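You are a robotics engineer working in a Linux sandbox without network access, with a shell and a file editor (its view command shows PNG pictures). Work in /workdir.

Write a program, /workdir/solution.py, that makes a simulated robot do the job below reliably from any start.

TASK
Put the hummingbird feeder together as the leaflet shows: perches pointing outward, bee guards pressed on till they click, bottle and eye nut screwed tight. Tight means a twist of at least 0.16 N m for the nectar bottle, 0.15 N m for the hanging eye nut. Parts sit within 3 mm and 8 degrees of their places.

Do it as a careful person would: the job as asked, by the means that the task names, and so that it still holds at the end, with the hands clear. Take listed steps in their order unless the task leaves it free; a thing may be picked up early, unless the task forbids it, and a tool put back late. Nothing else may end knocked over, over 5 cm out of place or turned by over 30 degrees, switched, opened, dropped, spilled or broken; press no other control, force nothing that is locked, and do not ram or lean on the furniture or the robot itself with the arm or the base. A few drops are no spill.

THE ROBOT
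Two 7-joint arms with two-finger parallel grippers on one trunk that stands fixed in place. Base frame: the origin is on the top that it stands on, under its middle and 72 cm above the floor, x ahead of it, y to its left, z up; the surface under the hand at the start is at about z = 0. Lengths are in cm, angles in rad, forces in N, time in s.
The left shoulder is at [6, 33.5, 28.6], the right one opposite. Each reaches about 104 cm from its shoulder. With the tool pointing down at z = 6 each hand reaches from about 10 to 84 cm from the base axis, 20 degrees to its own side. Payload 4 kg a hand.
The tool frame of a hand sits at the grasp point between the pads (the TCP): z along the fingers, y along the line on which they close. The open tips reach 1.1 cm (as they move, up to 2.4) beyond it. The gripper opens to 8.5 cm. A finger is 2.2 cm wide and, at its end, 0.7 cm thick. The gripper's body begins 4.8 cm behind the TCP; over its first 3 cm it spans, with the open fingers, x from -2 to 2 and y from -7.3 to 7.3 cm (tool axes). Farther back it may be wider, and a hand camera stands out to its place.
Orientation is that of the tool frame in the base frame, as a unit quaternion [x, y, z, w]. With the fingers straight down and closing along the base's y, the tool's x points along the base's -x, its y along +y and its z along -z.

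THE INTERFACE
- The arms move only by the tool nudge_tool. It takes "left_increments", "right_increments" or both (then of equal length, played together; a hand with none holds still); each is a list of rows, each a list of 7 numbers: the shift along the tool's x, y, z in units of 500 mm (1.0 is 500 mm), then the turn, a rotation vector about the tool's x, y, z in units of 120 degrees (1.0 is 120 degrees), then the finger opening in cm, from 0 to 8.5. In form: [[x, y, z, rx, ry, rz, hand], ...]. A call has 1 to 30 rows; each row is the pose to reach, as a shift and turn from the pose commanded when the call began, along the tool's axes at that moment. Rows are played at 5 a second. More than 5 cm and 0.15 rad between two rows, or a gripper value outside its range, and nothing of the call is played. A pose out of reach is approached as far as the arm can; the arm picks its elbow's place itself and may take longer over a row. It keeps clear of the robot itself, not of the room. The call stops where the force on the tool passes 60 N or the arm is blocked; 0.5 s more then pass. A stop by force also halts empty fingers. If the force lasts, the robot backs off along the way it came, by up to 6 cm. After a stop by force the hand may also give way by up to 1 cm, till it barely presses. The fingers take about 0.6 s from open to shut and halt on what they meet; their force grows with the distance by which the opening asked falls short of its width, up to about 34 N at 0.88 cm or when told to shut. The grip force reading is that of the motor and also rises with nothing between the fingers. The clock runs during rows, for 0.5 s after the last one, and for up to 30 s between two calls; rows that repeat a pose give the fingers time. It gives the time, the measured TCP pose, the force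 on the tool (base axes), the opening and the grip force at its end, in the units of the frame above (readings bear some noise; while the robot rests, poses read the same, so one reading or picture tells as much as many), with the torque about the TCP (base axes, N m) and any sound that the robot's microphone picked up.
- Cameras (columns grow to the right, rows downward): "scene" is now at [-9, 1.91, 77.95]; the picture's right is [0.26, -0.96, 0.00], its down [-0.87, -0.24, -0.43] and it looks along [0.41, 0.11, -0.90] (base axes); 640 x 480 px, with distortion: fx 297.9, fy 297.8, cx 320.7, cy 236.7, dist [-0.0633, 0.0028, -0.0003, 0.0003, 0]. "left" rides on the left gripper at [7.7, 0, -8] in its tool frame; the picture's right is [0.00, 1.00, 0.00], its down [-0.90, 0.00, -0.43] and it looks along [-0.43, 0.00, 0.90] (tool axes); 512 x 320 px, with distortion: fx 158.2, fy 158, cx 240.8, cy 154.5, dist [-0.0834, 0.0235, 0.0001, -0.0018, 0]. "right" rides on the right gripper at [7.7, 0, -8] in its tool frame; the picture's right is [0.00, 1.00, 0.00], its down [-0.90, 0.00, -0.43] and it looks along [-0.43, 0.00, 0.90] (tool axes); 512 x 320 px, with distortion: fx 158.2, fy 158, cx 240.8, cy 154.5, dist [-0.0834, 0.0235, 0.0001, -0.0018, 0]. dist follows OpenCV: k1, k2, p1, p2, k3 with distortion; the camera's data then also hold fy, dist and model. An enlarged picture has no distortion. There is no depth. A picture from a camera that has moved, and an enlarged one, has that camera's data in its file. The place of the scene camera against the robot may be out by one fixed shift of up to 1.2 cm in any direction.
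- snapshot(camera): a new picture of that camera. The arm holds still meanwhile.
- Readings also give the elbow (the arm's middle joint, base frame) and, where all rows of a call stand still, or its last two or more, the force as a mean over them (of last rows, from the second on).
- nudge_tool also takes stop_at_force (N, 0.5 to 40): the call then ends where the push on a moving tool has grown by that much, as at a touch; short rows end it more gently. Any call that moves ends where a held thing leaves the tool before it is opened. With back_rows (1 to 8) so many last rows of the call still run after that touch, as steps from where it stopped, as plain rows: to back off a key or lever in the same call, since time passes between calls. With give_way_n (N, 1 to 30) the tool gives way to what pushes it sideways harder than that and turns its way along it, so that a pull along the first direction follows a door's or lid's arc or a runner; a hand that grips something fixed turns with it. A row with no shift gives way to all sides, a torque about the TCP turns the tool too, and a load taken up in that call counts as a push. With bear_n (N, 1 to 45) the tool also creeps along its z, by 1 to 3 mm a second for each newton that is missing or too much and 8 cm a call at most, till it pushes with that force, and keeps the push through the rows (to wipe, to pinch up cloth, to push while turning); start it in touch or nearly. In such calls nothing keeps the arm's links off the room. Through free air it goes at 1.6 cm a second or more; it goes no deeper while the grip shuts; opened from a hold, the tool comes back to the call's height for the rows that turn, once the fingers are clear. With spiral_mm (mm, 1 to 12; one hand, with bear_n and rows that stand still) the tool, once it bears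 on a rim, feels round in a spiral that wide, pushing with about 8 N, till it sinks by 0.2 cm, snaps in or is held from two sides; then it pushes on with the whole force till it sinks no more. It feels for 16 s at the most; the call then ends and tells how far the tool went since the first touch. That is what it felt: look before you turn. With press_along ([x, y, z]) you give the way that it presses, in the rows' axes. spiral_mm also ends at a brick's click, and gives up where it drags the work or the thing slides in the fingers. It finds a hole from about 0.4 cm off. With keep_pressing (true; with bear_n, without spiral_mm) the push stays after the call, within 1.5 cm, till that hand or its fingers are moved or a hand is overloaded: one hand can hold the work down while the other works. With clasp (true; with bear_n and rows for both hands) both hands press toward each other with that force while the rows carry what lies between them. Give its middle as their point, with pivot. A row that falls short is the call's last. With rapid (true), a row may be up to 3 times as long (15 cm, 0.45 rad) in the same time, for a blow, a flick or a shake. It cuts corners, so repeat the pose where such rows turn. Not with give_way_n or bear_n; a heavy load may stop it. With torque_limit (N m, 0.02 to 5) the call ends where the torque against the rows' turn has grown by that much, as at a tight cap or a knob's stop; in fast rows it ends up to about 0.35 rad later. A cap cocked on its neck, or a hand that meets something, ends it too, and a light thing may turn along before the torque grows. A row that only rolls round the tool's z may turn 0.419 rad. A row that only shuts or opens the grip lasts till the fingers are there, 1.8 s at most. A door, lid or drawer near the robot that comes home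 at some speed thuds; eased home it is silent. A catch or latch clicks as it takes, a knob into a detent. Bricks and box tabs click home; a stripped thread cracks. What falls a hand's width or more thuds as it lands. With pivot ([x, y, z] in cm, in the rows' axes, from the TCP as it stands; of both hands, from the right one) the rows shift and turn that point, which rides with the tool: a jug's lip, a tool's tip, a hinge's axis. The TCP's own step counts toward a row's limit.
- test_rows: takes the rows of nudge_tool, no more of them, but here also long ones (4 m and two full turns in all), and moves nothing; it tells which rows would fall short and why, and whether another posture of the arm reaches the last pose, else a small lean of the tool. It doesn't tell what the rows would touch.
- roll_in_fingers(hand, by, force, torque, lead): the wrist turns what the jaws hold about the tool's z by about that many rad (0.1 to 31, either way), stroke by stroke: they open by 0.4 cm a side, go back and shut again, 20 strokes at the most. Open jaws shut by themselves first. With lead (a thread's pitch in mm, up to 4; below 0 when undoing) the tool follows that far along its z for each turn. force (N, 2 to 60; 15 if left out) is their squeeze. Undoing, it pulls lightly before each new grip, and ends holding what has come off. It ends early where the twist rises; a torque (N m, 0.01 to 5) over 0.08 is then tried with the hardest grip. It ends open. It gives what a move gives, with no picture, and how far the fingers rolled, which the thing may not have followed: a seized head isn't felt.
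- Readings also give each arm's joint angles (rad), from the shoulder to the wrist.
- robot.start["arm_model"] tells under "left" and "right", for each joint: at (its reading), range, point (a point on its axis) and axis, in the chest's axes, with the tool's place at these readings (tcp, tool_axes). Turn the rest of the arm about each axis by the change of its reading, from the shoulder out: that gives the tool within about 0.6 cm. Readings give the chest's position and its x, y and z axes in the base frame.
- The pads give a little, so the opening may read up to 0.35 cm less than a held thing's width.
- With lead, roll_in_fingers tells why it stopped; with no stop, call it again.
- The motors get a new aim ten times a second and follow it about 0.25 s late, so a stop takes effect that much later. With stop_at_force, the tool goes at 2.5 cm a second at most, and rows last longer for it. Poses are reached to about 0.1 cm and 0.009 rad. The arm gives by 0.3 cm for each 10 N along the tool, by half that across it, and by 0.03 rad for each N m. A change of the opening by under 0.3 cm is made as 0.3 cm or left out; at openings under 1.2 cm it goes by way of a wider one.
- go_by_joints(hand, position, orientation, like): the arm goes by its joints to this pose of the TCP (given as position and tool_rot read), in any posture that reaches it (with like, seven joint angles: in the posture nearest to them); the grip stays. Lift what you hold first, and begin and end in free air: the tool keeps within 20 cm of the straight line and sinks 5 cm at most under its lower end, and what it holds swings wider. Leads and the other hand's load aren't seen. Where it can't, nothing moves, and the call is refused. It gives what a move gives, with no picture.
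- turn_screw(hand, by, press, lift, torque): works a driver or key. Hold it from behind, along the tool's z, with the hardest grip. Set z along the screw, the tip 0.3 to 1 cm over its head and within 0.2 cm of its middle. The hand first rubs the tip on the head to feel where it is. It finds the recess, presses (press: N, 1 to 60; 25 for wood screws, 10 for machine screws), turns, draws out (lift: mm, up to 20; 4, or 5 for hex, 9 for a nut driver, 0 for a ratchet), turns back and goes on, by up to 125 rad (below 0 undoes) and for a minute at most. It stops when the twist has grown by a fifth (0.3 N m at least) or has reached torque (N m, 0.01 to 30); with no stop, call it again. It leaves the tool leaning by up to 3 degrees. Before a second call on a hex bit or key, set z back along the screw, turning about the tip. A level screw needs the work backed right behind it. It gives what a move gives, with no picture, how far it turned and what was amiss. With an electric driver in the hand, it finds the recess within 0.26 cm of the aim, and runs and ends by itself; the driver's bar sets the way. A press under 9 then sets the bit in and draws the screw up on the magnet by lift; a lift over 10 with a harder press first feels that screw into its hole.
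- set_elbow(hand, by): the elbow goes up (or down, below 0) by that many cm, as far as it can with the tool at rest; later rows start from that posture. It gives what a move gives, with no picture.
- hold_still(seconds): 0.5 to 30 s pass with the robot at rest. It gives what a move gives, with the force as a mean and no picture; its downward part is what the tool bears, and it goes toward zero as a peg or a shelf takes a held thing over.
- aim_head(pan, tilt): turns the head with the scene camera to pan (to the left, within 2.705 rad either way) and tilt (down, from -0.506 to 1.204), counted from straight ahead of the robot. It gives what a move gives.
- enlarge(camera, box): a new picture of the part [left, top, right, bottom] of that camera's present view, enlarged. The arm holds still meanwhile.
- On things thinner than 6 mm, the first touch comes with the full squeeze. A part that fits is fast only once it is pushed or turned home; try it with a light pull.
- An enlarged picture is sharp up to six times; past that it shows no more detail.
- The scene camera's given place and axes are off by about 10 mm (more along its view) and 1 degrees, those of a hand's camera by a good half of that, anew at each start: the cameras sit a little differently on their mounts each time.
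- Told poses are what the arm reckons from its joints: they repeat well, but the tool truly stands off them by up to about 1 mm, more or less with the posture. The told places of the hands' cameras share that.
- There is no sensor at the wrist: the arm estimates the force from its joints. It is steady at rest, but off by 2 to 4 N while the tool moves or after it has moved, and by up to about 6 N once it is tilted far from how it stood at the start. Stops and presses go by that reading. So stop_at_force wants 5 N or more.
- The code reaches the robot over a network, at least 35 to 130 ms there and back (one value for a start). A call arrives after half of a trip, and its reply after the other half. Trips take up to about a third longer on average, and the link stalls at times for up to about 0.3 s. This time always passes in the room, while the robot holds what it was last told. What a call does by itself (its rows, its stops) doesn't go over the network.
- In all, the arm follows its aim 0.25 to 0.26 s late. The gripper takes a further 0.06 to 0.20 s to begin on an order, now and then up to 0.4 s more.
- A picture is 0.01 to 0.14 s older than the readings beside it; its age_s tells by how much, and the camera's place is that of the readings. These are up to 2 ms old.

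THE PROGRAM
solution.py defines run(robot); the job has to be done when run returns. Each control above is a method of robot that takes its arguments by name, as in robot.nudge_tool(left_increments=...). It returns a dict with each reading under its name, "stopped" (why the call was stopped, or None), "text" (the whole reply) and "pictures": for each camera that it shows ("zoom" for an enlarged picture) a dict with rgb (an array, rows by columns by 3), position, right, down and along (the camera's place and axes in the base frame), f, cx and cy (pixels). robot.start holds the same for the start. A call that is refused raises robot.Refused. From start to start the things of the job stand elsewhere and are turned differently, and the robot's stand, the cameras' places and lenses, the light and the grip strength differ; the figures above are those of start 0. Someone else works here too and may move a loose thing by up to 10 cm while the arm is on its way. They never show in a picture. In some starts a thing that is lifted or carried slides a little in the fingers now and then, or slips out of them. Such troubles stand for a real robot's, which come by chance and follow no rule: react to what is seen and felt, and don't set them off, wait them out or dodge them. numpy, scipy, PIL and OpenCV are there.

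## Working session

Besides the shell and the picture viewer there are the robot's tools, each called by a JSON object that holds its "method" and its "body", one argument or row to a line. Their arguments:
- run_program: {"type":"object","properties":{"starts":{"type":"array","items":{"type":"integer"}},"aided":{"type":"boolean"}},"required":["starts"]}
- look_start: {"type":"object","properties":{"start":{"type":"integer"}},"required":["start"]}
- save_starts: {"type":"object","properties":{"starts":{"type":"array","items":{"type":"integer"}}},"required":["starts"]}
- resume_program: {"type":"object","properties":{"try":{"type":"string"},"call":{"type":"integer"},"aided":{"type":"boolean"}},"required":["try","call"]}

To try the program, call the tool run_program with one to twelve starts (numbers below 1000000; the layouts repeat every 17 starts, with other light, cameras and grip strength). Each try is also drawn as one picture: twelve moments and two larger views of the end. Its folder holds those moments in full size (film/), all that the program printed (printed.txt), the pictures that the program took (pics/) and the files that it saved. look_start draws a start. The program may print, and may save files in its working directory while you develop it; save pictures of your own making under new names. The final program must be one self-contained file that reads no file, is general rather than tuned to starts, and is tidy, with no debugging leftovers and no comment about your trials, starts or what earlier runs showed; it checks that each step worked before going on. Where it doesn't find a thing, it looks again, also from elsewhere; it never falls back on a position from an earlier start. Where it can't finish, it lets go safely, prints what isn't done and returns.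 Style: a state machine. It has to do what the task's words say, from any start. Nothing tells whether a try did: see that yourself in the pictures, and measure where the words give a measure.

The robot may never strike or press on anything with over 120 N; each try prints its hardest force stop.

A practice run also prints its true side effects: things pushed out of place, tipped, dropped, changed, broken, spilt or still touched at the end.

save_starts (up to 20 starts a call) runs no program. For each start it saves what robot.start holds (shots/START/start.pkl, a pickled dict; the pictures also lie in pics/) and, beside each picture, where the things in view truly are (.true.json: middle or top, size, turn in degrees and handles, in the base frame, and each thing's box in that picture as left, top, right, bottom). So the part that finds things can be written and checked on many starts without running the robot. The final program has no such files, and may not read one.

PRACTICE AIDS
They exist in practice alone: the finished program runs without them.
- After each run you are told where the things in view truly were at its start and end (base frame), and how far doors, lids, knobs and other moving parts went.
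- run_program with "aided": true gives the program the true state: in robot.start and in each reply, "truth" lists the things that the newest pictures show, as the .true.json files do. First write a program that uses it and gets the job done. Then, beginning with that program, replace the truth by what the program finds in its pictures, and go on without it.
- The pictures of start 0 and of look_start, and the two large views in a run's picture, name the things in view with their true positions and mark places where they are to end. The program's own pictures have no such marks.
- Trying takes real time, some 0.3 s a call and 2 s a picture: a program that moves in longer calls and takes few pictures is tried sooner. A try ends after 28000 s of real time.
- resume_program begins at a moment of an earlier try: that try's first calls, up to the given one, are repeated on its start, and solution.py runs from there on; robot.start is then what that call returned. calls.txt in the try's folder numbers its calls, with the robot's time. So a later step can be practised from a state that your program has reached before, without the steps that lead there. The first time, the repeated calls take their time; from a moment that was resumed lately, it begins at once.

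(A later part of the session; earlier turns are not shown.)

```bash
cd /workdir && cat src/j_job.py
```

```text
# ---------------------------------------------------------------- the job

BEARING, TIGHT = 22.0, 0.25


class Thread:
    """How a part is screwed on: its thread's pitch and length, and where and how wide the fingers take it."""

    def __init__(self, pitch, length, tips, width, opening):
        self.lead, self.travel = pitch / (2 * PI), 2 * PI * length / pitch
        self.width, self.opening = width, opening
        self.grasp = shift(0, 0, tips + tip_reach(width)) @ pointing(PI / 2)


class Step:
    """A step of the leaflet: the parts' seats in the basin's frame, and how the parts go in.

    entry: how far above its seat a part meets the feeder.
    lean: how far the tool may lean there, in degrees.
    rest: how far above its seat it stands before it is pressed or screwed home.
    """

    def __init__(self, kind, circle, height, entry, lean, rest=0.0, thread=None):
        self.kind, self.entry, self.lean, self.rest, self.thread = kind, entry, lean * DEG, rest, thread
        self.seats = [turn(Z * k * FIFTH) @ shift(circle, 0, height) for k in range(kind.count)]


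STEPS = (Step(COVER, 0, 2.0, 2.1, 52),
         Step(FLOWER, TUBE_CIRCLE, 2.4, 1.7, 42),
         Step(GUARD, TUBE_CIRCLE, 3.35, 0.85, 52, 0.2),
         Step(PERCH, SOCKET_CIRCLE, 1.8, 1.2, 40),
         Step(BOTTLE, 0, 2.0, 1.39, 62, 0.9, Thread(0.3, 0.9, 10.9, 5.55, 7.6)),
         Step(MOAT, 0, 15.2, 3.15, 45),
         Step(NUT, 0, 17.3, 1.15, 12, 0.92, Thread(0.15, 0.92, 1.7, 0.47, 3.8)))


class Job:
    """The state machine. Each state is a method that returns the next one, or None at the end."""

    def __init__(self, robot):
        self.body, self.world = Body(robot), World()
        self.pilot = Pilot(self.body, self.world)
        self.todo = [(step, seat) for step in STEPS for seat in step.seats]
        self.part = self.plan = self.overview = self.doubted = None
        self.errand = self.fast = self.ready = self.inspected = False
        self.count, self.troubles = collections.Counter(), 0
        self.looks = collections.defaultdict(list)
        self.turned, self.idle = 0.0, []

    def run(self, state):
        while state:
            try:
                state = state()
            except (Trouble, ValueError, IndexError, cv2.error) as trouble:
                print("Trouble:", trouble)
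                self.troubles += 1
                state = self.recover if self.troubles < 30 else self.give_up if self.troubles < 33 else None

    def tried(self, what):
        """Counts a try, and tells how many there were since the last part went home."""
        self.count[what] += 1
        return self.count[what]

    @property
    def step(self):
        return self.todo[0][0]

    def seats(self):
        """The empty seats of the present step, in the base frame."""
        return [self.world.basin.pose @ seat for step, seat in self.todo if step is self.step]

    def seat_goal(self):
        return Goal([seat @ twin for seat in self.seats() for twin in self.step.kind.twins], self.step)

    def seat_near(self, pose):
        return self.step.kind.twin_near(min(self.seats(), key=lambda seat: gap(seat, pose)[0]), pose)

    def arms_for(self, *points):
        """The arms, the one that works more easily at the points first."""
        def strain(arm):
            distances = np.array([norm((point - arm.chain.shoulder)[:2]) for point in points])
            return np.sum(np.maximum(np.abs(distances - 49) - 19, 0)) + 0.05 * distances.sum() + 3 * arm.parked

        return sorted(self.body.arms, key=strain)

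    def face(self, point, arms, earlier=(), besides=()):
        """Takes the first of the arms that can do so to a view of a point, and returns it."""
        for arm in arms:
            if self.pilot.face(arm, point, earlier, besides):
                return arm
        raise Trouble(f"no camera gets a view of {point.round()}")

    def looks_at(self, point):
        """The camera poses from which a place was looked at before."""
        return self.looks[tuple(np.rint(point[:2] / 8))]

    def sight_feeder(self, arm):
        """Makes sure of the feeder's pose, looking from elsewhere if need be; tells whether the arm stayed put."""
        basin, others, earlier = self.world.basin, [arm.load] if arm.load else [], []
        if self.world.track_feeder(arm.photograph(basin.middle, 11), others):
            return True
        while not self.world.find_feeder(arm.photograph(basin.middle, 30), others):
            earlier.append(arm.pose @ arm.mount)
            if len(earlier) > 4:
                raise Trouble("the feeder is not to be found")
            self.face(basin.middle + 12 * Z, [arm], earlier, self.world.feeder)
        return not earlier

    # ------------------------------------------------------------ getting to know the table

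    def survey(self):
        """Finds the table, the leaflet, the basin and other large things with the scene camera."""
        for arm in self.body.arms:
            self.pilot.park(arm)
        view = self.overview = self.body.overview(0.3 * np.sin(2 * self.troubles))
        table = find_table(view)
        leaflet = table and find_leaflet(view, table)
        if not leaflet:
            raise Trouble("the table or the leaflet is not in view")
        spots = grid(table.middle, 76, 0.7)
        basin = find_basin(view, spots[on_table(table, spots, 6)], [leaflet])
        if not basin or basin.score < 0.3:
            raise Trouble("the basin is not in view")
        self.world.feeder, self.world.things = [basin], []
        self.world.set_table(table, leaflet, [arm.chain.shoulder for arm in self.body.arms])
        self.world.observe(view, (COVER, BOTTLE, RACK, STAND, MOAT))
        for thing in self.world.all_but():
            thing.doubt = 3.0
        return self.calibrate

    def calibrate(self):
        """Learns how each hand's camera truly sits, from views of the basin."""
        basin, marks = self.world.basin, {thing: thing.middle for thing in self.world.all_but()}
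        for arm in self.arms_for(basin.middle)[::-1]:
            views, poses, arm.eye = [], [], Eye()
            for _ in range(4):
                self.face(basin.middle, [arm], [view.pose for view in views], [basin])
                self.body.rest()
                views.append(arm.photograph(basin.middle, 12.5))
                poses.append(sight_basin(views[-1], basin))
                basin.pose = shift(*poses[-1][:2, 3], 0) @ turn(Z * heading(poses[-1]))
            if not calibrate_eye(arm.eye, views, poses, basin):
                raise Trouble("the views of the basin do not agree")
        basin.doubt = 0.1
        for thing in [thing for thing in self.world.things if thing.kind in (COVER, RACK, STAND, MOAT)]:
            if thing.doubt > 1:
                arm = self.face(thing.middle, self.arms_for(thing.middle), besides=[thing])
                self.world.observe(arm.photograph(thing.middle, max(thing.solid.radius + 3, 11)), (COVER, BOTTLE, RACK, STAND, MOAT))
        pairs = [(self.overview.project(mark), thing.middle) for thing, mark in marks.items()
                 if thing.doubt < 1 and thing in self.world.all_but()]
        aim_eye(self.overview, *map(np.array, zip(*pairs)))
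        return self.take_stock

    def take_stock(self):
        """Finds the loose parts in the scene camera's view, now that the hands have shown how it sits."""
        view, self.overview = self.overview, None
        table = find_table(view)
        leaflet = find_leaflet(view, table) or self.world.of(LEAFLET)[0]
        self.world.set_table(table, leaflet, [arm.chain.shoulder for arm in self.body.arms])
        leaflet.doubt, self.ready = 1.0, True
        self.world.things = [thing for thing in self.world.things if thing.doubt < 2 or thing.kind in FURNITURE]
        self.world.observe(view)
        cells = grid(table.middle, 76, 4)
        self.world.cells = cells[on_table(table, cells, 2)] + 0.5 * Z
        self.world.visits = 0.5 * self.world.in_sight(view, self.world.cells)
        return self.choose

    # ------------------------------------------------------------ one part after the other

    def choose(self):
        """Picks the next part to work on."""
        if not self.todo:
            return self.finish if self.inspected else self.inspect
        if self.tried("choice") > 80 or self.body.reading["time"] > 6000:
            return self.give_up
        if self.doubted is self.step and self.count["choice"] % 5 == 3:
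            return self.recheck
        known = self.world.of(self.step.kind)
        if not known:
            return self.resurvey if self.tried("search") % 12 == 4 else self.search
        self.part = min(known, key=lambda part: 15 * part.failures + 0.2 * norm(part.middle - self.world.basin.middle)
                        + 4 * self.arms_for(part.middle, self.world.basin.middle)[0].parked - 10 * (part is self.part))
        self.errand = False
        return self.look

    def resurvey(self):
        """Has another look over the whole table."""
        for arm in self.body.arms:
            self.pilot.park(arm)
        self.world.observe(self.body.overview(0.4 * np.sin(2 * self.tried("survey") - 2)))
        return self.choose

    def search(self):
        """Looks for a missing part: at patches of its colour first, then wherever the hands have looked least."""
        world, kind = self.world, self.step.kind
        hints = [(len(self.looks_at(spot)), -k) for k, (hinted, spot) in enumerate(world.hints) if hinted.colour == kind.colour]
        if hints and (min(hints)[0] < 2 or self.count["search"] % 2):
            spot, radius = world.hints.pop(-min(hints)[1])[1], 9
        else:
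            closeness = np.exp(-(cdist(world.cells, world.cells) / 9) ** 2)
            spot, radius = world.cells[np.argmax(closeness @ 0.1 ** world.visits)], 13
            world.visits[norm(world.cells - spot) < 7] += 0.3
        self.look_about(spot, radius, self.arms_for(spot), self.looks_at(spot))
        return self.choose

    def look_about(self, point, radius, arms, earlier, besides=()):
        """Brings what is known about a place up to date; returns the arm that looked."""
        arm = self.face(point, arms, earlier, besides)
        self.body.rest()
        view = arm.photograph(point, radius)
        self.looks_at(point).append(view.pose)
        self.world.observe(view)
        return arm

    def look(self):
        """Has a close look at the part and its neighbours, from two sides if its pose is in doubt."""
        part, world, size = self.part, self.world, self.part.solid.radius
        part.doubt = max(part.doubt, 0.4)
        arm = self.look_about(part.middle, max(10, size + 4), self.arms_for(part.middle, world.basin.middle),
                              self.looks_at(part.middle) * bool(part.failures), [part])
        if part not in world.things:
            return self.choose
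        if size < 4:
            first, others = arm.photograph(part.middle, size + 2), neighbours(world.all_but(part), part.middle, 12)
            found = recognise(first, part.kind, part.middle, 0.5, others, [part.pose], 5)
            if found.score > 0.8 * GOOD and (part.kind is PERCH or found.score < 0.65 or not lies_flat(found)):
                self.face(found.middle, [arm], [first.pose], [part])
                self.body.rest()
                second = arm.photograph(found.middle, size + 3)
                found = best_of_both(first, second, found, others)
            if found.score < GOOD:
                world.things.remove(part)
                world.hints.append((part.kind, part.middle))
                return self.choose
            part.pose, part.score, part.doubt = found.pose, found.score, 0.15
        return self.make_plan

    def make_plan(self):
        """Plans to take the part to its seat; failing that, to clear the way or to lay it down more handily."""
        part, pilot, goal = self.part, self.pilot, self.seat_goal()
        arms = self.arms_for(part.middle, self.world.basin.middle)

        def seat(skip=()):
            return None if self.errand else next(filter(None, (pilot.transfer(arm, part, goal, skip) for arm in arms)), None)

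        blockers = self.world.riders(part)
        for attempt in (seat, functools.partial(pilot.set_aside, arms, part)):
            if not blockers:
                self.plan = attempt()
                if self.plan:
                    return self.pick
                bold = attempt(self.world.loose)
                blockers = pilot.in_the_way(bold, part) if bold else []
        part.failures += 1
        if not blockers or self.tried("errand") > 15:
            return self.choose
        self.part = min(blockers, key=lambda thing: thing.failures)
        self.errand = self.part.kind is not self.step.kind
        return self.look

    def pick(self):
        """Goes to the part, makes sure that it is still there, grips it and lifts it."""
        part, plan, arm = self.part, self.plan, self.plan.arm
        arm.grip(plan.pick.opening)
        self.pilot.go(arm, plan.pick.backed)
        self.body.rest()
        planned = part.pose
        there = self.world.track(arm.photograph(part.middle, part.solid.radius + 1), part)
        if not there or np.greater(gap(planned, part.kind.twin_near(part.pose, planned)), (0.45, 0.2)).any():
            part.failures += 1
            return self.choose if self.tried("pick") > 20 else self.make_plan if there else self.look
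        part.pose = part.kind.twin_near(part.pose, planned)
        tool = twisted(part, plan.twist) @ plan.grasp
        tips = moved_balls(tool, finger_balls(plan.width))
        tool = shift(Z * max(0.0, part.cloud[:, 2].min() + 0.1 - (tips[:, 2] - tips[:, 3]).min())) @ tool
        arm.line(tool @ shift(0, 0, -2.5))
        if arm.line(tool, 0.3, stop_at_force=9)["stopped"]:
            arm.line(tool @ shift(0, 0, -BACK))
            raise Trouble(f"the fingers met something on the way to the {part.kind.name}")
        arm.grip(0)
        if not max(plan.width - 0.55, 0.15) < arm.width < plan.width + 0.4:
            arm.grip(plan.pick.opening)
            arm.line(tool @ shift(0, 0, -BACK))
            raise Trouble(f"the grip on the {part.kind.name} is not as planned")
        self.world.things.remove(part)
        arm.take(part, inverse(arm.pose) @ twisted(part, plan.twist))
        self.count["replan"] = 0
        arm.line(shift(Z * LIFT) @ arm.pose)
        return self.carry

    def carry(self):
        """Takes the part to where it hovers near its goal, and checks the grip on it and the goal."""
        part, plan, arm = self.part, self.plan, self.plan.arm
        arm.check_load()
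        self.pilot.go(arm, plan.place.raised)
        self.body.rest()
        arm.check_load()
        view = arm.photograph(carry(arm.pose @ arm.hold, part.solid.middle), part.solid.radius + 1)
        seen = arm.measure_load(view, self.world.all_but())
        if not plan.goal.step:
            return self.set_down
< truncated lines 304-319 >
....pick, place)
                return self.carry
        raise Trouble(f"there is no place for the {part.kind.name}")

    def set_down(self):
        """Lowers the part onto the table and lets go."""
        part, plan, arm = self.part, self.plan, self.plan.arm
        tool = part.kind.lowered(plan.end) @ inverse(arm.hold)
        if (gap(tool, plan.place.tool)[1] > 0.2
                or self.world.clearance(moved_balls(tool, hand_balls(arm.width)), self.body.trunk) < -0.05):
            tool = plan.place.tool
        tips = moved_balls(tool, finger_balls(arm.width))
        height = min(carry(tool @ arm.hold, part.solid.points)[:, 2].min(), (tips[:, 2] - tips[:, 3]).min())
        arm.line(shift(Z * (1.5 - height)) @ tool)
        arm.line(shift(Z * (-0.02 - height)) @ tool, 0.2, stop_at_force=7)
        arm.release(plan.place.opening)
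        part.pose, part.doubt, part.failures = part.kind.at_rest(part.pose)[0], 1.0, 0
        self.world.things.append(part)
        return self.choose

    def aim(self, seat):
        """Measures the held part and the opening below it in one picture; returns the tool's pose for the seat."""
        part, arm, world = self.part, self.plan.arm, self.world
        self.body.rest()
        mouth = seat[:3, 3] + Z * (self.step.entry - 0.5)
        view = arm.photograph(mouth + Z * 1.5, min(part.solid.radius + 2.5, 8))
        arm.measure_load(view, world.all_but(), (0,))
        if part.kind is not COVER:
            motion, score, _ = world.refit_feeder(view.focused(mouth, 2.8), [part], 0.4, SLIDING)
            if score > 0.4:
                seat = motion @ seat
        return seat @ inverse(arm.hold)

    def insert(self):
        """Puts the part on its seat and lets go, aiming anew if it does not get there."""
        part, plan, arm, step = self.part, self.plan, self.plan.arm, self.step
        seat, clicks = self.seat_near(plan.end), self.body.clicks
        self.turned, self.idle = 0.0, []
        for spiral in (3, 4, 5):
            arm.line(shift(Z * (step.entry + 2.5)) @ seat @ inverse(arm.hold))
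            if self.start_thread(seat) if part.kind is NUT else self.lower(seat, spiral):
                arm.release(plan.place.opening)
                clicked = part.kind is GUARD and self.body.clicks > clicks
                self.fast = not step.rest
                spin = heading(inverse(seat) @ part.pose) if step.thread else 0.0
                part.pose, part.doubt = seat @ shift(Z * step.rest) @ turn(Z * spin), 0.1
                self.world.feeder.append(part)
                return self.tick if clicked else self.verify
            arm.line(shift(Z * (step.entry + 1)) @ arm.pose, 0.7)
            arm.check_load()
            self.world.track_feeder(arm.photograph(self.world.basin.middle, 11), [part])
            seat = self.seat_near(seat)
        self.count["replan"] += 3
        raise Trouble(f"the {part.kind.name} does not go onto its seat")

    def lower(self, seat, spiral):
        """Lowers the held part, feeling for the opening if it catches; tells whether it went in."""
        arm, step, clicks = self.plan.arm, self.step, self.body.clicks
        tool = self.aim(seat)
        if step.thread:
            tool = self.gauge(tool)
        caught = tool[2, 3] + min(step.rest + 0.4, (step.rest + step.entry) / 2)
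        arm.line(shift(Z * (step.entry + 0.6)) @ tool, 1.0)
        arm.line(shift(Z * (step.rest - 0.4)) @ tool, 0.15, stop_at_force=7)
        arm.check_load()
        if arm.pose[2, 3] > caught:
            arm.bear(9, spiral_mm=spiral)
            arm.ease()
        return arm.pose[2, 3] < caught or self.body.clicks > clicks

    def gauge(self, tool):
        """Touches the rim of the basin's neck with the bottle; returns the tool's pose, corrected in height."""
        arm, entry = self.plan.arm, self.step.entry
        beside = shift(0.75 * unit(tool[:3, 1] * (1, 1, 0))) @ tool
        arm.line(shift(Z * (entry + 0.7)) @ beside, 1.0)
        arm.line(shift(Z * (entry - 0.8)) @ beside, 0.15, stop_at_force=7)
        tool = shift(Z * (arm.pose[2, 3] - tool[2, 3] - entry)) @ tool
        arm.line(shift(Z * 0.5) @ arm.pose, 1.0)
        return tool

    def start_thread(self, seat):
        """Sets the held nut on its stud and turns it; tells whether the thread drew it down."""
        arm, step = self.plan.arm, self.step
        back, ahead = self.pilot.leeway(arm, arm.q, seat[:3, 3], arm.width, ())
        run_up = min(max(4.5 - ahead, 0), back - 0.6)
        arm.glide(arm.orbit(seat[:3, 3], -run_up))
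        tool = self.aim(seat @ turn(Z * run_up))
        arm.line(shift(Z * (step.entry + 0.5)) @ tool, 1.0)
        arm.line(shift(Z * (step.rest - 0.5)) @ tool, 0.15, stop_at_force=7)
        arm.check_load()
        arm.bear(9)
        start, axis = arm.pose, (arm.pose @ arm.hold)[:3, 3]
        for _ in range(2):
            arm.bear(9, arm.orbit(axis, min(ahead + run_up, 4.5) / 2))
        self.turned = arm.rolled_since(start)
        caught = start[2, 3] - arm.pose[2, 3] > 0.4 * step.thread.lead * self.turned
        arm.ease()
        if not caught:
            arm.glide(arm.orbit(axis, -self.turned - 0.6))
            arm.line(shift(Z * 1.2) @ arm.pose, 0.3)
            arm.glide(arm.orbit(axis, run_up + 0.6))
        return caught

    def verify(self):
        """Checks in a picture that the part is on its seat, and goes on to fasten it if it needs that."""
        if self.unconfirmed([self.part], 3):
            return self.reject
        return self.tick if self.fast else self.screw if self.step.thread else self.press

    def tick(self):
        """Strikes the part's seat off the list."""
        places = np.array(self.seats())[:, :3, 3]
        nearest = norm(places - self.part.pose[:3, 3]).argmin()
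        self.part.pose = frame(self.part.pose[:3, :3], places[nearest])
        del self.todo[nearest]
        self.count.clear()
        self.part = None
        return self.choose

    def unconfirmed(self, parts, views):
        """Those of the feeder's parts that no picture shows on their seats, from here or from other sides."""
        arm, earlier = min(self.body.arms, key=lambda arm: arm.parked), []
        while parts and len(earlier) < views:
            if earlier or arm.parked:
                arm = self.face(parts[0].middle, [arm, arm.other], earlier, parts[:1])
            self.body.rest()
            self.sight_feeder(arm)
            earlier.append(arm.pose @ arm.mount)
            parts = [part for part in parts if not self.is_seated(arm, part)]
        return parts

    def is_seated(self, arm, part):
        """Whether a picture shows a part of the feeder where it should be."""
        view = arm.photograph(part.middle, part.solid.radius + 1.5)
        trial, others = Thing(part.kind, part.pose), self.world.all_but(part)
        view = view.around(part.middle, part.solid.radius + 1, 60 / part.solid.radius + 10)
        slide(view, trial, 0.3, others)
        fit([trial.expect(SNUG)], [view], reaches_for(view, trial, 0.2), others)
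        distance, twist = gap(part.kind.twin_near(trial.pose, part.pose), part.pose)
        return trial.score > 0.4 and trial.seen > 0.25 and distance < 0.4 and twist < 9 * DEG

    def reject(self):
        """Counts a part that is not properly on its seat among the loose ones again."""
        part, self.doubted = self.part, self.step
        self.world.feeder.remove(part)
        self.world.things.append(part)
        self.world.hints.append((part.kind, part.middle))
        part.doubt, part.failures = 0.45, part.failures + 1
        return self.look

    def recheck(self):
        """Looks whether a seat that counts as empty has its part after all."""
        world, step, middle = self.world, self.step, self.world.basin.middle
        arm = self.face(middle, self.arms_for(middle), self.looks_at(middle), world.feeder)
        self.looks_at(middle).append(arm.pose @ arm.mount)
        self.body.rest()
        self.sight_feeder(arm)
        for seat in self.seats():
            part = Thing(step.kind, seat @ shift(Z * step.rest))
            if self.is_seated(arm, part):
                world.things = [thing for thing in world.things if not clashes(thing, [part])]
                world.feeder.append(part)
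                self.part, self.fast = part, not step.rest
                return self.verify
        return self.choose

    def press(self):
        """Pushes a bee guard home with the shut finger tips; if it does not click, once more and harder."""
        part, clicks, again = self.part, self.body.clicks, self.tried("press") > 1
        top = shift(part.pose[:3, 3] + Z * (part.solid.high[2] + tip_reach(0)))
        tools = [top @ pointing(k * PI / 4) for k in range(8)]
        arm, tool = self.pilot.stand_over(self.arms_for(part.middle), tools, 0, [part], 4)
        self.body.rest()
        before = part.middle
        self.world.track_feeder(arm.photograph(self.world.basin.middle, 11))
        tool = shift(part.middle - before) @ tool
        arm.line(shift(Z * 0.6) @ tool, 1.0)
        arm.bear(38 if again else 28, [arm.pose] * 12)
        arm.line(shift(Z * BACK) @ tool)
        arm.grip(3)
        self.fast = again
        return self.tick if self.body.clicks > clicks else self.verify

    def screw(self):
        """Turns the part by half turns until it is tight."""
        part, thread, before = self.part, self.step.thread, self.part.pose
        tools = [part.pose @ twin @ thread.grasp for twin in part.kind.twins]
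        arm, tool = self.pilot.stand_over(self.arms_for(part.middle), tools, thread.opening, [part], 8, PI + 0.3)
        self.body.rest()
        if self.tried("stand") % 3 and not (self.sight_feeder(arm) and gap(before, part.pose)[0] < 1.5):
            return self.screw
        blocked = arm.line(part.pose @ inverse(before) @ tool, 0.5, stop_at_force=9)["stopped"]
        back, ahead = self.pilot.leeway(arm, arm.q, part.pose[:3, 3], thread.opening, [part])
        span = (ahead - back + PI) / 2
        for _ in range(0 if blocked else int(max(thread.travel - self.turned, 0) / PI) + 5):
            if span < 0.5:
                arm.glide(arm.roll(-PI))
                span += PI
            rise = (part.pose @ thread.grasp)[2, 3] - arm.pose[2, 3]
            if abs(rise) > 0.15:
                arm.line(shift(Z * rise) @ arm.pose)
            arm.grip(0)
            gripped = abs(arm.width - thread.width) < 0.4
            if gripped:
                span -= self.stroke(arm, span)
            arm.grip(thread.opening)
            if self.fast or not gripped:
                break
        arm.line(shift(Z * 8) @ arm.pose)
        if not self.fast:
            raise Trouble(f"the {part.kind.name} could not be screwed tight")
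        self.body.rest()
        self.sight_feeder(arm)
        return self.tick

    def stroke(self, arm, span):
        """Turns the gripped part clockwise by up to `span`, bearing down so that the feeder stays; returns the angle."""
        part, thread = self.part, self.step.thread
        arm.bear(BEARING)
        start, done, tight = arm.pose, 0.0, False
        self.idle.append(arm.twist)
        for _ in range(10):
            free = thread.travel - 1.4 - self.turned - done
            poses = arm.roll(min(span - done, free), 0.25) if free > 0.3 else arm.roll(min(span - done, 0.5), 0.1)
            if arm.bear(BEARING, poses, torque_limit=0.3)["stopped"] or arm.twist > np.mean(self.idle) + TIGHT:
                tight = self.measure_twist(arm) > TIGHT
            done = arm.rolled_since(start)
            if tight or span - done < 0.3:
                break
        jammed = tight and self.turned + done < thread.travel - PI and self.tried("jam") < 3
        if jammed:
            arm.bear(BEARING, arm.roll(-done, 0.2))
            done = 0.0
        sunk = np.clip(start[2, 3] - arm.pose[2, 3], 0, 1.2 * thread.lead * max(done, 0))
        arm.ease()
        part.pose = part.pose @ shift(-Z * sunk) @ turn(-Z * done)
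        self.turned, self.fast = self.turned + done, tight and not jammed
        return done

    def measure_twist(self, arm):
        """The twist that the gripped part holds against a little further turning."""
        twists = []
        arm.bear(BEARING)
        for by in (0.1, 0.04, 0.04):
            arm.bear(BEARING, arm.roll(by, 0.05))
            twists.append(arm.twist)
        return np.mean(twists) - np.mean(self.idle)

    def inspect(self):
        """Looks the finished feeder over, and puts back on the list what is no longer on its seat."""
        world, self.inspected = self.world, True
        missing = self.unconfirmed([part for part in world.feeder if part.kind in (GUARD, PERCH)], 6)
        self.todo = [(step, seat) for step in STEPS for seat in step.seats for part in missing
                     if part.kind is step.kind and gap(world.basin.pose @ seat, part.pose)[0] < 1]
        world.feeder = [part for part in world.feeder if part not in missing]
        self.doubted = self.step if self.todo else None
        return self.choose

    def recover(self):
        """After trouble: gets the arms clear, and goes on from how things stand."""
        for arm in self.body.arms:
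            if arm.lost_load:
                lost, arm.load = arm.load, None
                spot = carry(arm.pose @ arm.hold, lost.solid.middle) * (1, 1, 0) + Z
                self.world.hints.append((lost.kind, spot))
                arm.grip(arm.held_width + 1)
                arm.line(shift(Z * 4) @ arm.pose, stop_at_force=10)
                self.look_about(spot, 14, [arm, arm.other], ())
                return self.choose
            if not arm.load and not arm.opening:
                arm.grip(arm.width + 2)
            if self.pilot.room(arm, arm.q[None], arm.width, arm.cargo, other=arm.other.q)[0] < 0:
                arm.line(shift(Z * 4) @ arm.pose, 0.7, stop_at_force=10)
        if not self.ready:
            return self.survey
        if any(arm.load for arm in self.body.arms):
            return self.replan
        if self.part in self.world.feeder:
            return self.tick if self.fast and self.step.thread else self.verify
        if self.part:
            self.part.failures += 1
        return self.choose

    def finish(self):
        for arm in self.body.arms:
            self.pilot.park(arm)

    def give_up(self):
        """Lets go safely, gets the hands out of the way and tells what is not done."""
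        for arm in self.body.arms:
            with contextlib.suppress(Trouble):
                if arm.load:
                    drop = carry(arm.pose @ arm.hold, arm.load.solid.points)[:, 2].min()
                    arm.line(shift(-Z * drop) @ arm.pose, 0.5, stop_at_force=7)
                    arm.release(min(arm.width + 1.5, OPEN))
                self.pilot.park(arm)
        print("Not done:", ", ".join(step.kind.name for step, _ in self.todo))


def run(robot):
    job = Job(robot)
    job.run(job.survey)
```

```bash
cd /workdir && sed -n 300,325p src/j_job.py; cat src/g_robot.py src/h_world.py
```

```text
        view = arm.photograph(carry(arm.pose @ arm.hold, part.solid.middle), part.solid.radius + 1)
        seen = arm.measure_load(view, self.world.all_but())
        if not plan.goal.step:
            return self.set_down
        if not seen:
            self.count["replan"] += 3
            return self.replan
        stayed = self.sight_feeder(arm)
        change = gap(self.seat_near(plan.end) @ inverse(arm.hold), plan.place.tool)
        return self.insert if stayed and np.less(change, (0.7, 0.17)).all() else self.replan

    def replan(self):
        """Plans anew where to take the held part: to a seat if that is still the aim, else to a clear spot."""
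        part, plan, arm = self.part, self.plan, self.plan.arm
        part.pose, grasp = plan.pick.tool @ arm.hold, inverse(arm.hold)
        seats = [self.seat_goal()] if self.tried("replan") < 4 and plan.goal.step else []
        for goal in itertools.chain(seats, self.pilot.resting_places(arm, part)):
            place = self.pilot.placing(arm, part.kind, grasp, plan.width, goal, (), arm.q)
            if place and self.pilot.route(arm, arm.q, place.raised, arm.width, arm.cargo):
                self.plan = Plan(arm, grasp, plan.width, 0.0, goal, plan.pick, place)
                return self.carry
        raise Trouble(f"there is no place for the {part.kind.name}")

    def set_down(self):
        """Lowers the part onto the table and lets go."""
        part, plan, arm = self.part, self.plan, self.plan.arm


# ---------------------------------------------------------------- the robot

BACK = 5.0
GIVE = 0.03
PARK = np.array([0.0, -0.1, 0.0, 1.0, 0.0, 1.5, 0.0])


def parking(q):
    """The posture that has an arm out of the way, with the hand rolled as in another one."""
    return np.r_[PARK[:6], q[6]]


class Arm:
    """One arm, its camera and what it holds."""

    def __init__(self, name, body, start):
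        self.name, self.body, self.eye = name, body, Eye()
        self.chain = Chain(start["arm_model"][name], frame(np.transpose(start["chest axes"]), start["chest position"]))
        self.column = column_balls(self.chain)
        picture = start["pictures"][name]
        self.lens = np.array([[picture["f"], 0, picture["cx"]], [0, picture["fy"], picture["cy"]], [0, 0, 1]])
        self.distortion, self.size = np.array(picture["dist"], float), np.array(picture["rgb"].shape[1::-1])
        self.mount = inverse(self.pose) @ told_pose(picture)
        self.opening, self.load, self.hold, self.held_width = OPEN, None, None, 0.0

    def read(self, key):
        return np.array(self.body.reading[f"{self.name}_{key}"], float)

    @property
    def q(self):
        return self.read("joint angles")

    @property
    def pose(self):
        return frame(Rotation.from_quat(self.read("tool_rot")).as_matrix(), self.read("position"))

    @property
    def width(self):
        return round(float(np.clip(self.read("grip_width"), 0, OPEN)), 1)

    @property
    def other(self):
        return self.body.arms[1 - self.body.arms.index(self)]

    @property
    def twist(self):
        """The torque against a clockwise turn about the upright."""
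        return self.read("ft_torque")[2]

    @property
    def parked(self):
        return self.is_at(parking(self.q))

    def is_at(self, q):
        """Whether the arm stands in a posture, but for a little swivel."""
        points = self.chain.forward([self.q, q])[1]
        return norm(points[0] - points[1]).max() < 2.5 and np.abs(self.q - q)[3:].max() < 0.25

    def balls(self, q):
        tool, points, _ = self.chain.forward(q)
        return np.vstack([link_balls(points), moved_balls(tool, hand_balls(self.width))])

    def glide(self, poses, **options):
        """Moves the tool through poses; returns the last reply, which tells if it was stopped."""
        for first in range(0, len(poses), 30):
            local = inverse(self.pose) @ np.array(poses[first:first + 30])
            rows = np.column_stack([local[:, :3, 3] / 50, rotvec(local[:, :3, :3]) / (2 * PI / 3),
                                    np.full(len(local), self.opening)])
            reply = self.body.call("nudge_tool", **{self.name + "_increments": rows.tolist()}, **options)
            if reply["stopped"]:
                break
        return reply

    def line(self, target, step=1.5, **options):
        return self.glide(between(self.pose, target, step), **options)

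    def grip(self, opening):
        self.opening = float(np.clip(opening, 0, OPEN))
        self.glide([self.pose])

    def take(self, part, hold):
        """Notes a part as held, at a pose in the tool frame."""
        self.load, self.hold, self.held_width = part, hold, self.width

    @property
    def cargo(self):
        """The balls that stand for the load in the tool frame, in a list that is empty without a load."""
        return [moved_balls(self.hold, self.load.kind.balls)] if self.load else []

    @property
    def lost_load(self):
        return bool(self.load) and self.width < max(self.held_width - 0.35, 0.15)

    def check_load(self):
        if self.lost_load:
            raise Trouble(f"the {self.load.kind.name} slipped out of the fingers")

    def measure_load(self, view, others, swivels=(0, 0.3, -0.3, 0.6, -0.6)):
        """Finds out from a view how the load sits in the fingers; tells whether it was seen."""
        load = self.load
        tool, tried = load.pose @ inverse(self.hold), []
        view = view.around(load.middle, load.solid.radius + 1.5, 60 / load.solid.radius + 20)
        for swivel in swivels:
            trial = Thing(load.kind, tool @ turn_about(Y * swivel, Z * (tip_reach(self.width) - 0.4)) @ self.hold)
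            trial.expect(HELD, tool[:3, :3])
            slide(view, trial, 0.8, others, level=False)
            if swivel or norm(trial.pose[:3, 3] - load.pose[:3, 3]) > 0.25:
                trial.expect(LOOSE, tool[:3, :3])
            fit([trial], [view], reaches_for(view, trial, 0.15), others)
            tried.append(trial)
            if trial.score > 0.62:
                break
        best = max(tried, key=lambda trial: trial.score)
        if best.score > 0.38:
            load.pose, load.score, self.hold = best.pose, best.score, inverse(tool) @ best.pose
        return best.score > 0.38

    def bear(self, force, poses=(), **options):
        """Pushes straight down with a force, standing still or moving through poses."""
        return self.glide(poses or [self.pose] * 5, bear_n=force, press_along=(-self.pose[2, :3]).tolist(), **options)

    def ease(self):
        """Takes the push off the tool."""
        self.line(shift(Z * GIVE * max(self.read("contact_force")[2], 0)) @ self.pose)

    def orbit(self, axis, by, step=0.14):
        """Poses that turn the tool clockwise, seen from above, about an upright axis."""
        return [turn_about(-Z * part, axis) @ self.pose for part in np.linspace(0, by, int(abs(by) / step) + 2)[1:]]

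    def roll(self, by, step=0.4):
        """Poses that turn the tool about its own axis, clockwise as the hand sees it."""
        return [self.pose @ turn(Z * part) for part in np.linspace(0, by, int(abs(by) / step) + 2)[1:]]

    def rolled_since(self, pose):
        return (heading(inverse(pose) @ self.pose) + 0.5) % (2 * PI) - 0.5

    def release(self, opening):
        """Lets go of the load and backs off."""
        self.load.pose = self.pose @ self.hold
        self.load = None
        self.grip(opening)
        self.line(self.pose @ shift(0, 0, -BACK), 1.0)

    def swing_to(self, q):
        """Goes to a posture by the joints or, if the robot will not do that, along the same way with the tool."""
        tool = self.chain.forward(q)[0]
        try:
            return self.body.call("go_by_joints", hand=self.name, position=tool[:3, 3].tolist(),
                                  orientation=Rotation.from_matrix(tool[:3, :3]).as_quat().tolist(), like=q.tolist())
        except Trouble:
            return self.glide(self.chain.forward(np.linspace(self.q, q, int(np.abs(q - self.q).max() / 0.03) + 2))[0][1:])

    def photograph(self, point, radius):
        """An enlarged view of the things within a radius of a point."""
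        local = carry(inverse(self.pose @ self.mount @ self.eye.fix), point)
        pixel = cv2.projectPoints(local[None], np.zeros(3), np.zeros(3), self.lens, self.distortion)[0].ravel()
        half = np.clip(self.lens[0, 0] * radius / max(local[2], 1) / self.size[1], 1 / 12, 0.5) * self.size
        corner = np.clip(pixel - half, 0, self.size - 2 * half)
        picture = self.body.enlarge(self.name, np.r_[corner, corner + 2 * half])
        tool = told_pose(picture) @ inverse(self.mount)
        if self.load:
            self.load.pose = tool @ self.hold
        return View(picture, self.eye, [(solid, tool) for solid in hand_screens(self.width)],
                    np.vstack([self.body.trunk, self.other.balls(self.other.q)]))


class Body:
    """The link to the robot, with its latest readings."""

    def __init__(self, robot):
        self.robot, self.reading, self.eye = robot, dict(robot.start), Eye(1.3, 0.017)
        self.pan, self.clicks = robot.start["head pan, tilt"][0], 0
        self.arms = [Arm(name, self, robot.start) for name in HANDS]
        self.trunk = np.vstack([MAST, *(arm.column for arm in self.arms)])

    def call(self, control, **arguments):
        try:
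            reply = getattr(self.robot, control)(**arguments)
        except self.robot.Refused as refusal:
            raise Trouble(f"{control} was refused: {refusal}") from None
        self.reading.update(reply)
        self.clicks += any(sound in str(reply.get("heard")) for sound in ("snap", "click"))
        return reply

    def rest(self):
        self.call("hold_still", seconds=0.5)

    def enlarge(self, camera, box):
        return self.call("enlarge", camera=camera, box=[int(round(edge)) for edge in box])["pictures"]["zoom"]

    def overview(self, aside=0.0):
        """The scene camera's whole view, put together from enlarged parts."""
        self.call("aim_head", pan=float(self.pan + aside), tilt=1.15)
        tiles = [self.enlarge("scene", (left, top, left + 224, top + 168)) for top in (0, 156, 312) for left in (0, 208, 416)]
        return View(stitch(tiles), self.eye, balls=np.vstack([self.trunk, *(arm.balls(arm.q) for arm in self.arms)]))


# ---------------------------------------------------------------- what is known about the table

CEILING = 105.0
FURNITURE = (LEAFLET, RACK, STAND)


def ball_room(balls, obstacles, limit):
    """For each ball its clearance from a set of balls, up to a limit."""
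    centres, radii = balls[:, :3], balls[:, 3]
    outside = norm(np.clip(obstacles[:, :3], centres.min(axis=0), centres.max(axis=0)) - obstacles[:, :3])
    near = obstacles[outside < obstacles[:, 3] + radii.max() + limit]
    return (cdist(centres, near[:, :3]) - near[:, 3]).min(axis=1, initial=np.inf) - radii


def lies_over(upper, lower):
    """How many points of one thing lie straight above points of another."""
    above, below = upper.cloud, lower.cloud
    distance, nearest = cKDTree(below[:, :2]).query(above[:, :2], distance_upper_bound=0.6 * lower.kind.spacing)
    hit = np.isfinite(distance)
    return np.sum(above[hit, 2] > below[nearest[hit], 2] + 0.1) * upper.kind.spacing ** 2


class World:
    """The table, the feeder as far as it is built, and the other things."""

    def __init__(self):
        self.table, self.wall, self.feeder, self.things = None, np.inf, [], []
        self.hints, self.cells, self.visits = [], np.zeros((0, 3)), np.zeros(0)

    @property
    def basin(self):
        return self.feeder[0]

    @property
    def loose(self):
        return [thing for thing in self.things if thing.kind in PARTS]

    def all_but(self, *things):
        return [thing for thing in (*self.feeder, *self.things) if thing not in things]

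    def of(self, kind):
        return [thing for thing in self.things if thing.kind is kind]

    def set_table(self, table, leaflet, shoulders):
        """Takes the table with its y axis toward the wall, which is behind the leaflet."""
        if table.pose[:3, 1] @ leaflet.pose[:3, 0] < 0:
            table.pose = table.pose @ turn(Z * PI)
        self.table = table
        self.wall = max(TABLE_SIZE[1] / 2 - 1.5, carry(inverse(table.pose), shoulders)[:, 1].max() + 8.5)
        self.things = [leaflet] + [thing for thing in self.things if thing.kind is not LEAFLET]

    def clearance(self, balls, obstacles, skip=(), limit=0.5, floor=1.0):
        """The least clearance of each set of balls from the room, the things and some other balls.

        Height above the table counts with the weight `floor`.
        """
        flat = balls.reshape(-1, 4)
        centres, radii = flat[:, :3], flat[:, 3]
        room = np.minimum(floor * (centres[:, 2] - radii - 0.1) + radii, CEILING - centres[:, 2])
        if self.table:
            local = carry(inverse(self.table.pose), centres)
            beyond = (np.abs(local[:, :2]) - TABLE_SIZE / 2).max(axis=1)
            room = np.minimum(room, np.maximum(20 - beyond, centres[:, 2] - 33))
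            room = np.minimum(room, 6 * (self.wall - local[:, 1] - radii) + radii)
        room = np.minimum(room - radii, ball_room(flat, obstacles, limit))
        low, high = centres.min(axis=0), centres.max(axis=0)
        for thing in self.all_but(*skip):
            reach = radii + thing.doubt + limit
            if norm(np.clip(thing.middle, low, high) - thing.middle) < thing.solid.radius + reach.max():
                room = np.minimum(room, thing.distance(centres, reach) - radii - thing.doubt)
        return np.minimum(room.reshape(balls.shape[:-1]).min(axis=-1), limit)

    def riders(self, part):
        """The loose things that would be lifted with a part."""
        return [thing for thing in neighbours(self.loose, part.middle, part.solid.radius)
                if thing is not part and lies_over(thing, part) > max(0.4, lies_over(part, thing))]

    def in_sight(self, view, points, besides=None):
        """Which points a view shows."""
        points = np.atleast_2d(points)
        solids = [*shapes(self.all_but(besides)), *view.screens]
        return view.open_to(points) & ~hidden(view, view.local(points), solids)

    def track(self, view, thing, reach=0.5):
        """Refits a thing close to its known pose; tells whether it is still there."""
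        others = neighbours(self.all_but(thing), thing.middle, thing.solid.radius + 8)
        near = view.around(thing.middle, thing.solid.radius + reach + 1, 60 / thing.solid.radius + 10)
        trial = Thing(thing.kind, thing.pose)
        slide(near, trial, reach, others)
        fit([trial.expect(SNUG)], [near], reaches_for(near, trial, 0.12), others)
        trial.score = rate(near, trial, others)
        if trial.score > 0.8 * GOOD:
            thing.pose, thing.score, thing.doubt = trial.pose, trial.score, doubt_in(view, thing)
        return trial.score > 0.8 * GOOD

    def observe(self, view, kinds=BY_SIZE):
        """Brings what is known about the things up to date with a view."""
        if len(self.cells) and view.screens:
            self.visits += 0.5 * self.in_sight(view, self.cells) * (norm(self.cells - view.pose[:3, 3]) < 45)
        stale = []
        for thing in list(self.things):
            if thing.kind in kinds and self.in_sight(view, thing.cloud[::len(thing.solid.cloud) // 30], thing).mean() > 0.6:
                if thing.doubt > 0.3 or filled(view, thing, self.all_but(thing)) < 0.5:
                    stale.append(thing)
        self.things = [thing for thing in self.things if thing not in stale]
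        self.hints = [(kind, spot) for kind, spot in self.hints if kind not in kinds or not self.in_sight(view, spot)[0]]
        for kind in kinds:
            for old in [thing for thing in stale if thing.kind is kind]:
                guesses = [old.pose] if kind in FURNITURE or old.doubt < 0.5 else []
                new = recognise(view, kind, old.middle, old.doubt + 0.4, self.all_but(), guesses, 3)
                if new and new.score > GOOD and not clashes(new, self.all_but()):
                    old.pose, old.score, old.doubt = new.pose, new.score, doubt_in(view, new)
                    self.things.append(old)
                elif kind in FURNITURE:
                    self.things.append(old)
            if sum(thing.kind is kind for thing in self.feeder) < kind.count:
                found, odd = discover(view, kind, self.all_but(), self.table)
                self.hints += [(kind, spot) for spot in odd]
                self.admit(view, kind, found)

    def admit(self, view, kind, found):
        """Adds new things of a kind, and forgets the least certain ones if there are too many."""
        for thing in found:
            thing.doubt = doubt_in(view, thing)
        known = sorted(found + self.of(kind), key=lambda thing: (thing.doubt, -thing.score))
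        room = kind.count - sum(thing.kind is kind for thing in self.feeder)
        self.things = [thing for thing in self.things if thing.kind is not kind] + known[:room]
        self.hints += [(kind, thing.middle) for thing in known[room:]]

    def refit_feeder(self, view, others, reach, spread):
        """The motion that takes the feeder to where a view shows it, and how well it fits there."""
        others = [*neighbours(self.things, self.basin.middle, 20), *others]
        trial = [Thing(thing.kind, thing.pose) for thing in self.feeder]
        outlines = [Outline(view, thing, [other for other in (*others, *trial) if other is not thing]) for thing in trial]
        guide = max(outlines, key=lambda outline: outline.weight.sum() * outline.thing.solid.radius ** 0.5)
        middle = carry(guide.thing.pose, guide.points).mean(axis=0) if len(guide.points) else guide.thing.middle
        moved = view.on_level(view.project(middle) + guide.best_shift(reach * view.scale(middle))[1], middle[2])
        displace(trial, shift(moved - middle))
        trial[0].expect(spread).belief = shift(*trial[0].pose[:2, 3], 0) @ turn(Z * heading(trial[0].pose))
        fit(trial[:1], [view], reaches_for(view, guide.thing, 0.15), others, riders=trial[1:])
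        keyed = [thing for thing in trial if thing.kind.period and thing.kind is not COVER]
        agreement = np.average([thing.score for thing in keyed], weights=[thing.seen + 1e-6 for thing in keyed])
        return trial[0].pose @ inverse(self.basin.pose), guide.thing.score, agreement

    def track_feeder(self, view, others=()):
        """Refits the feeder as a whole, close to its known pose; tells whether it is still there."""
        motion, score, agreement = self.refit_feeder(view, others, 0.6, FLAT)
        found = agreement > 0.37 and (score > 0.4 or len(self.feeder) > 6)
        if found:
            displace(self.feeder, motion)
        return found

    def find_feeder(self, view, others=()):
        """Looks for the feeder farther afield, should it have been moved; tells whether it is found."""
        if self.track_feeder(view, others):
            return True
        before, spots = self.basin.pose, grid(self.basin.middle, 14, 0.5)
        riders = [(thing.kind, (inverse(before) @ thing.pose).round(6)) for thing in self.feeder[1:]]
        basin = find_basin(view, spots[on_table(self.table, spots, 5)], [*self.things, *others], riders)
        if not basin or basin.score < 0.25:
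            return False
        near = view.around(basin.middle, 14, 14)

        def merit(pose):
            marks = [(kind.colour, carry(pose @ seat, kind.solid.cloud[::15])) for kind, seat in riders if seat[:2, 3].any()]
            return (sum(sample(near.stain(colour), near.project(points)[None]).mean() for colour, points in marks)
                    - 0.1 * gap(pose, before)[1])

        spins = np.arange(0, 120, 1 if len(riders) > 5 else 24) * PI / 60
        motion = max((basin.pose @ turn(Z * spin) for spin in spins), key=merit) @ inverse(before)
        displace(self.feeder, motion)
        if self.track_feeder(view, others):
            return True
        displace(self.feeder, inverse(motion))
        return False


def doubt_in(view, thing):
    """How far off a pose may be that was found in a view."""
    return 0.9 if not view.screens else 0.5 if view.scale(thing.middle) < 14 else 0.15
```

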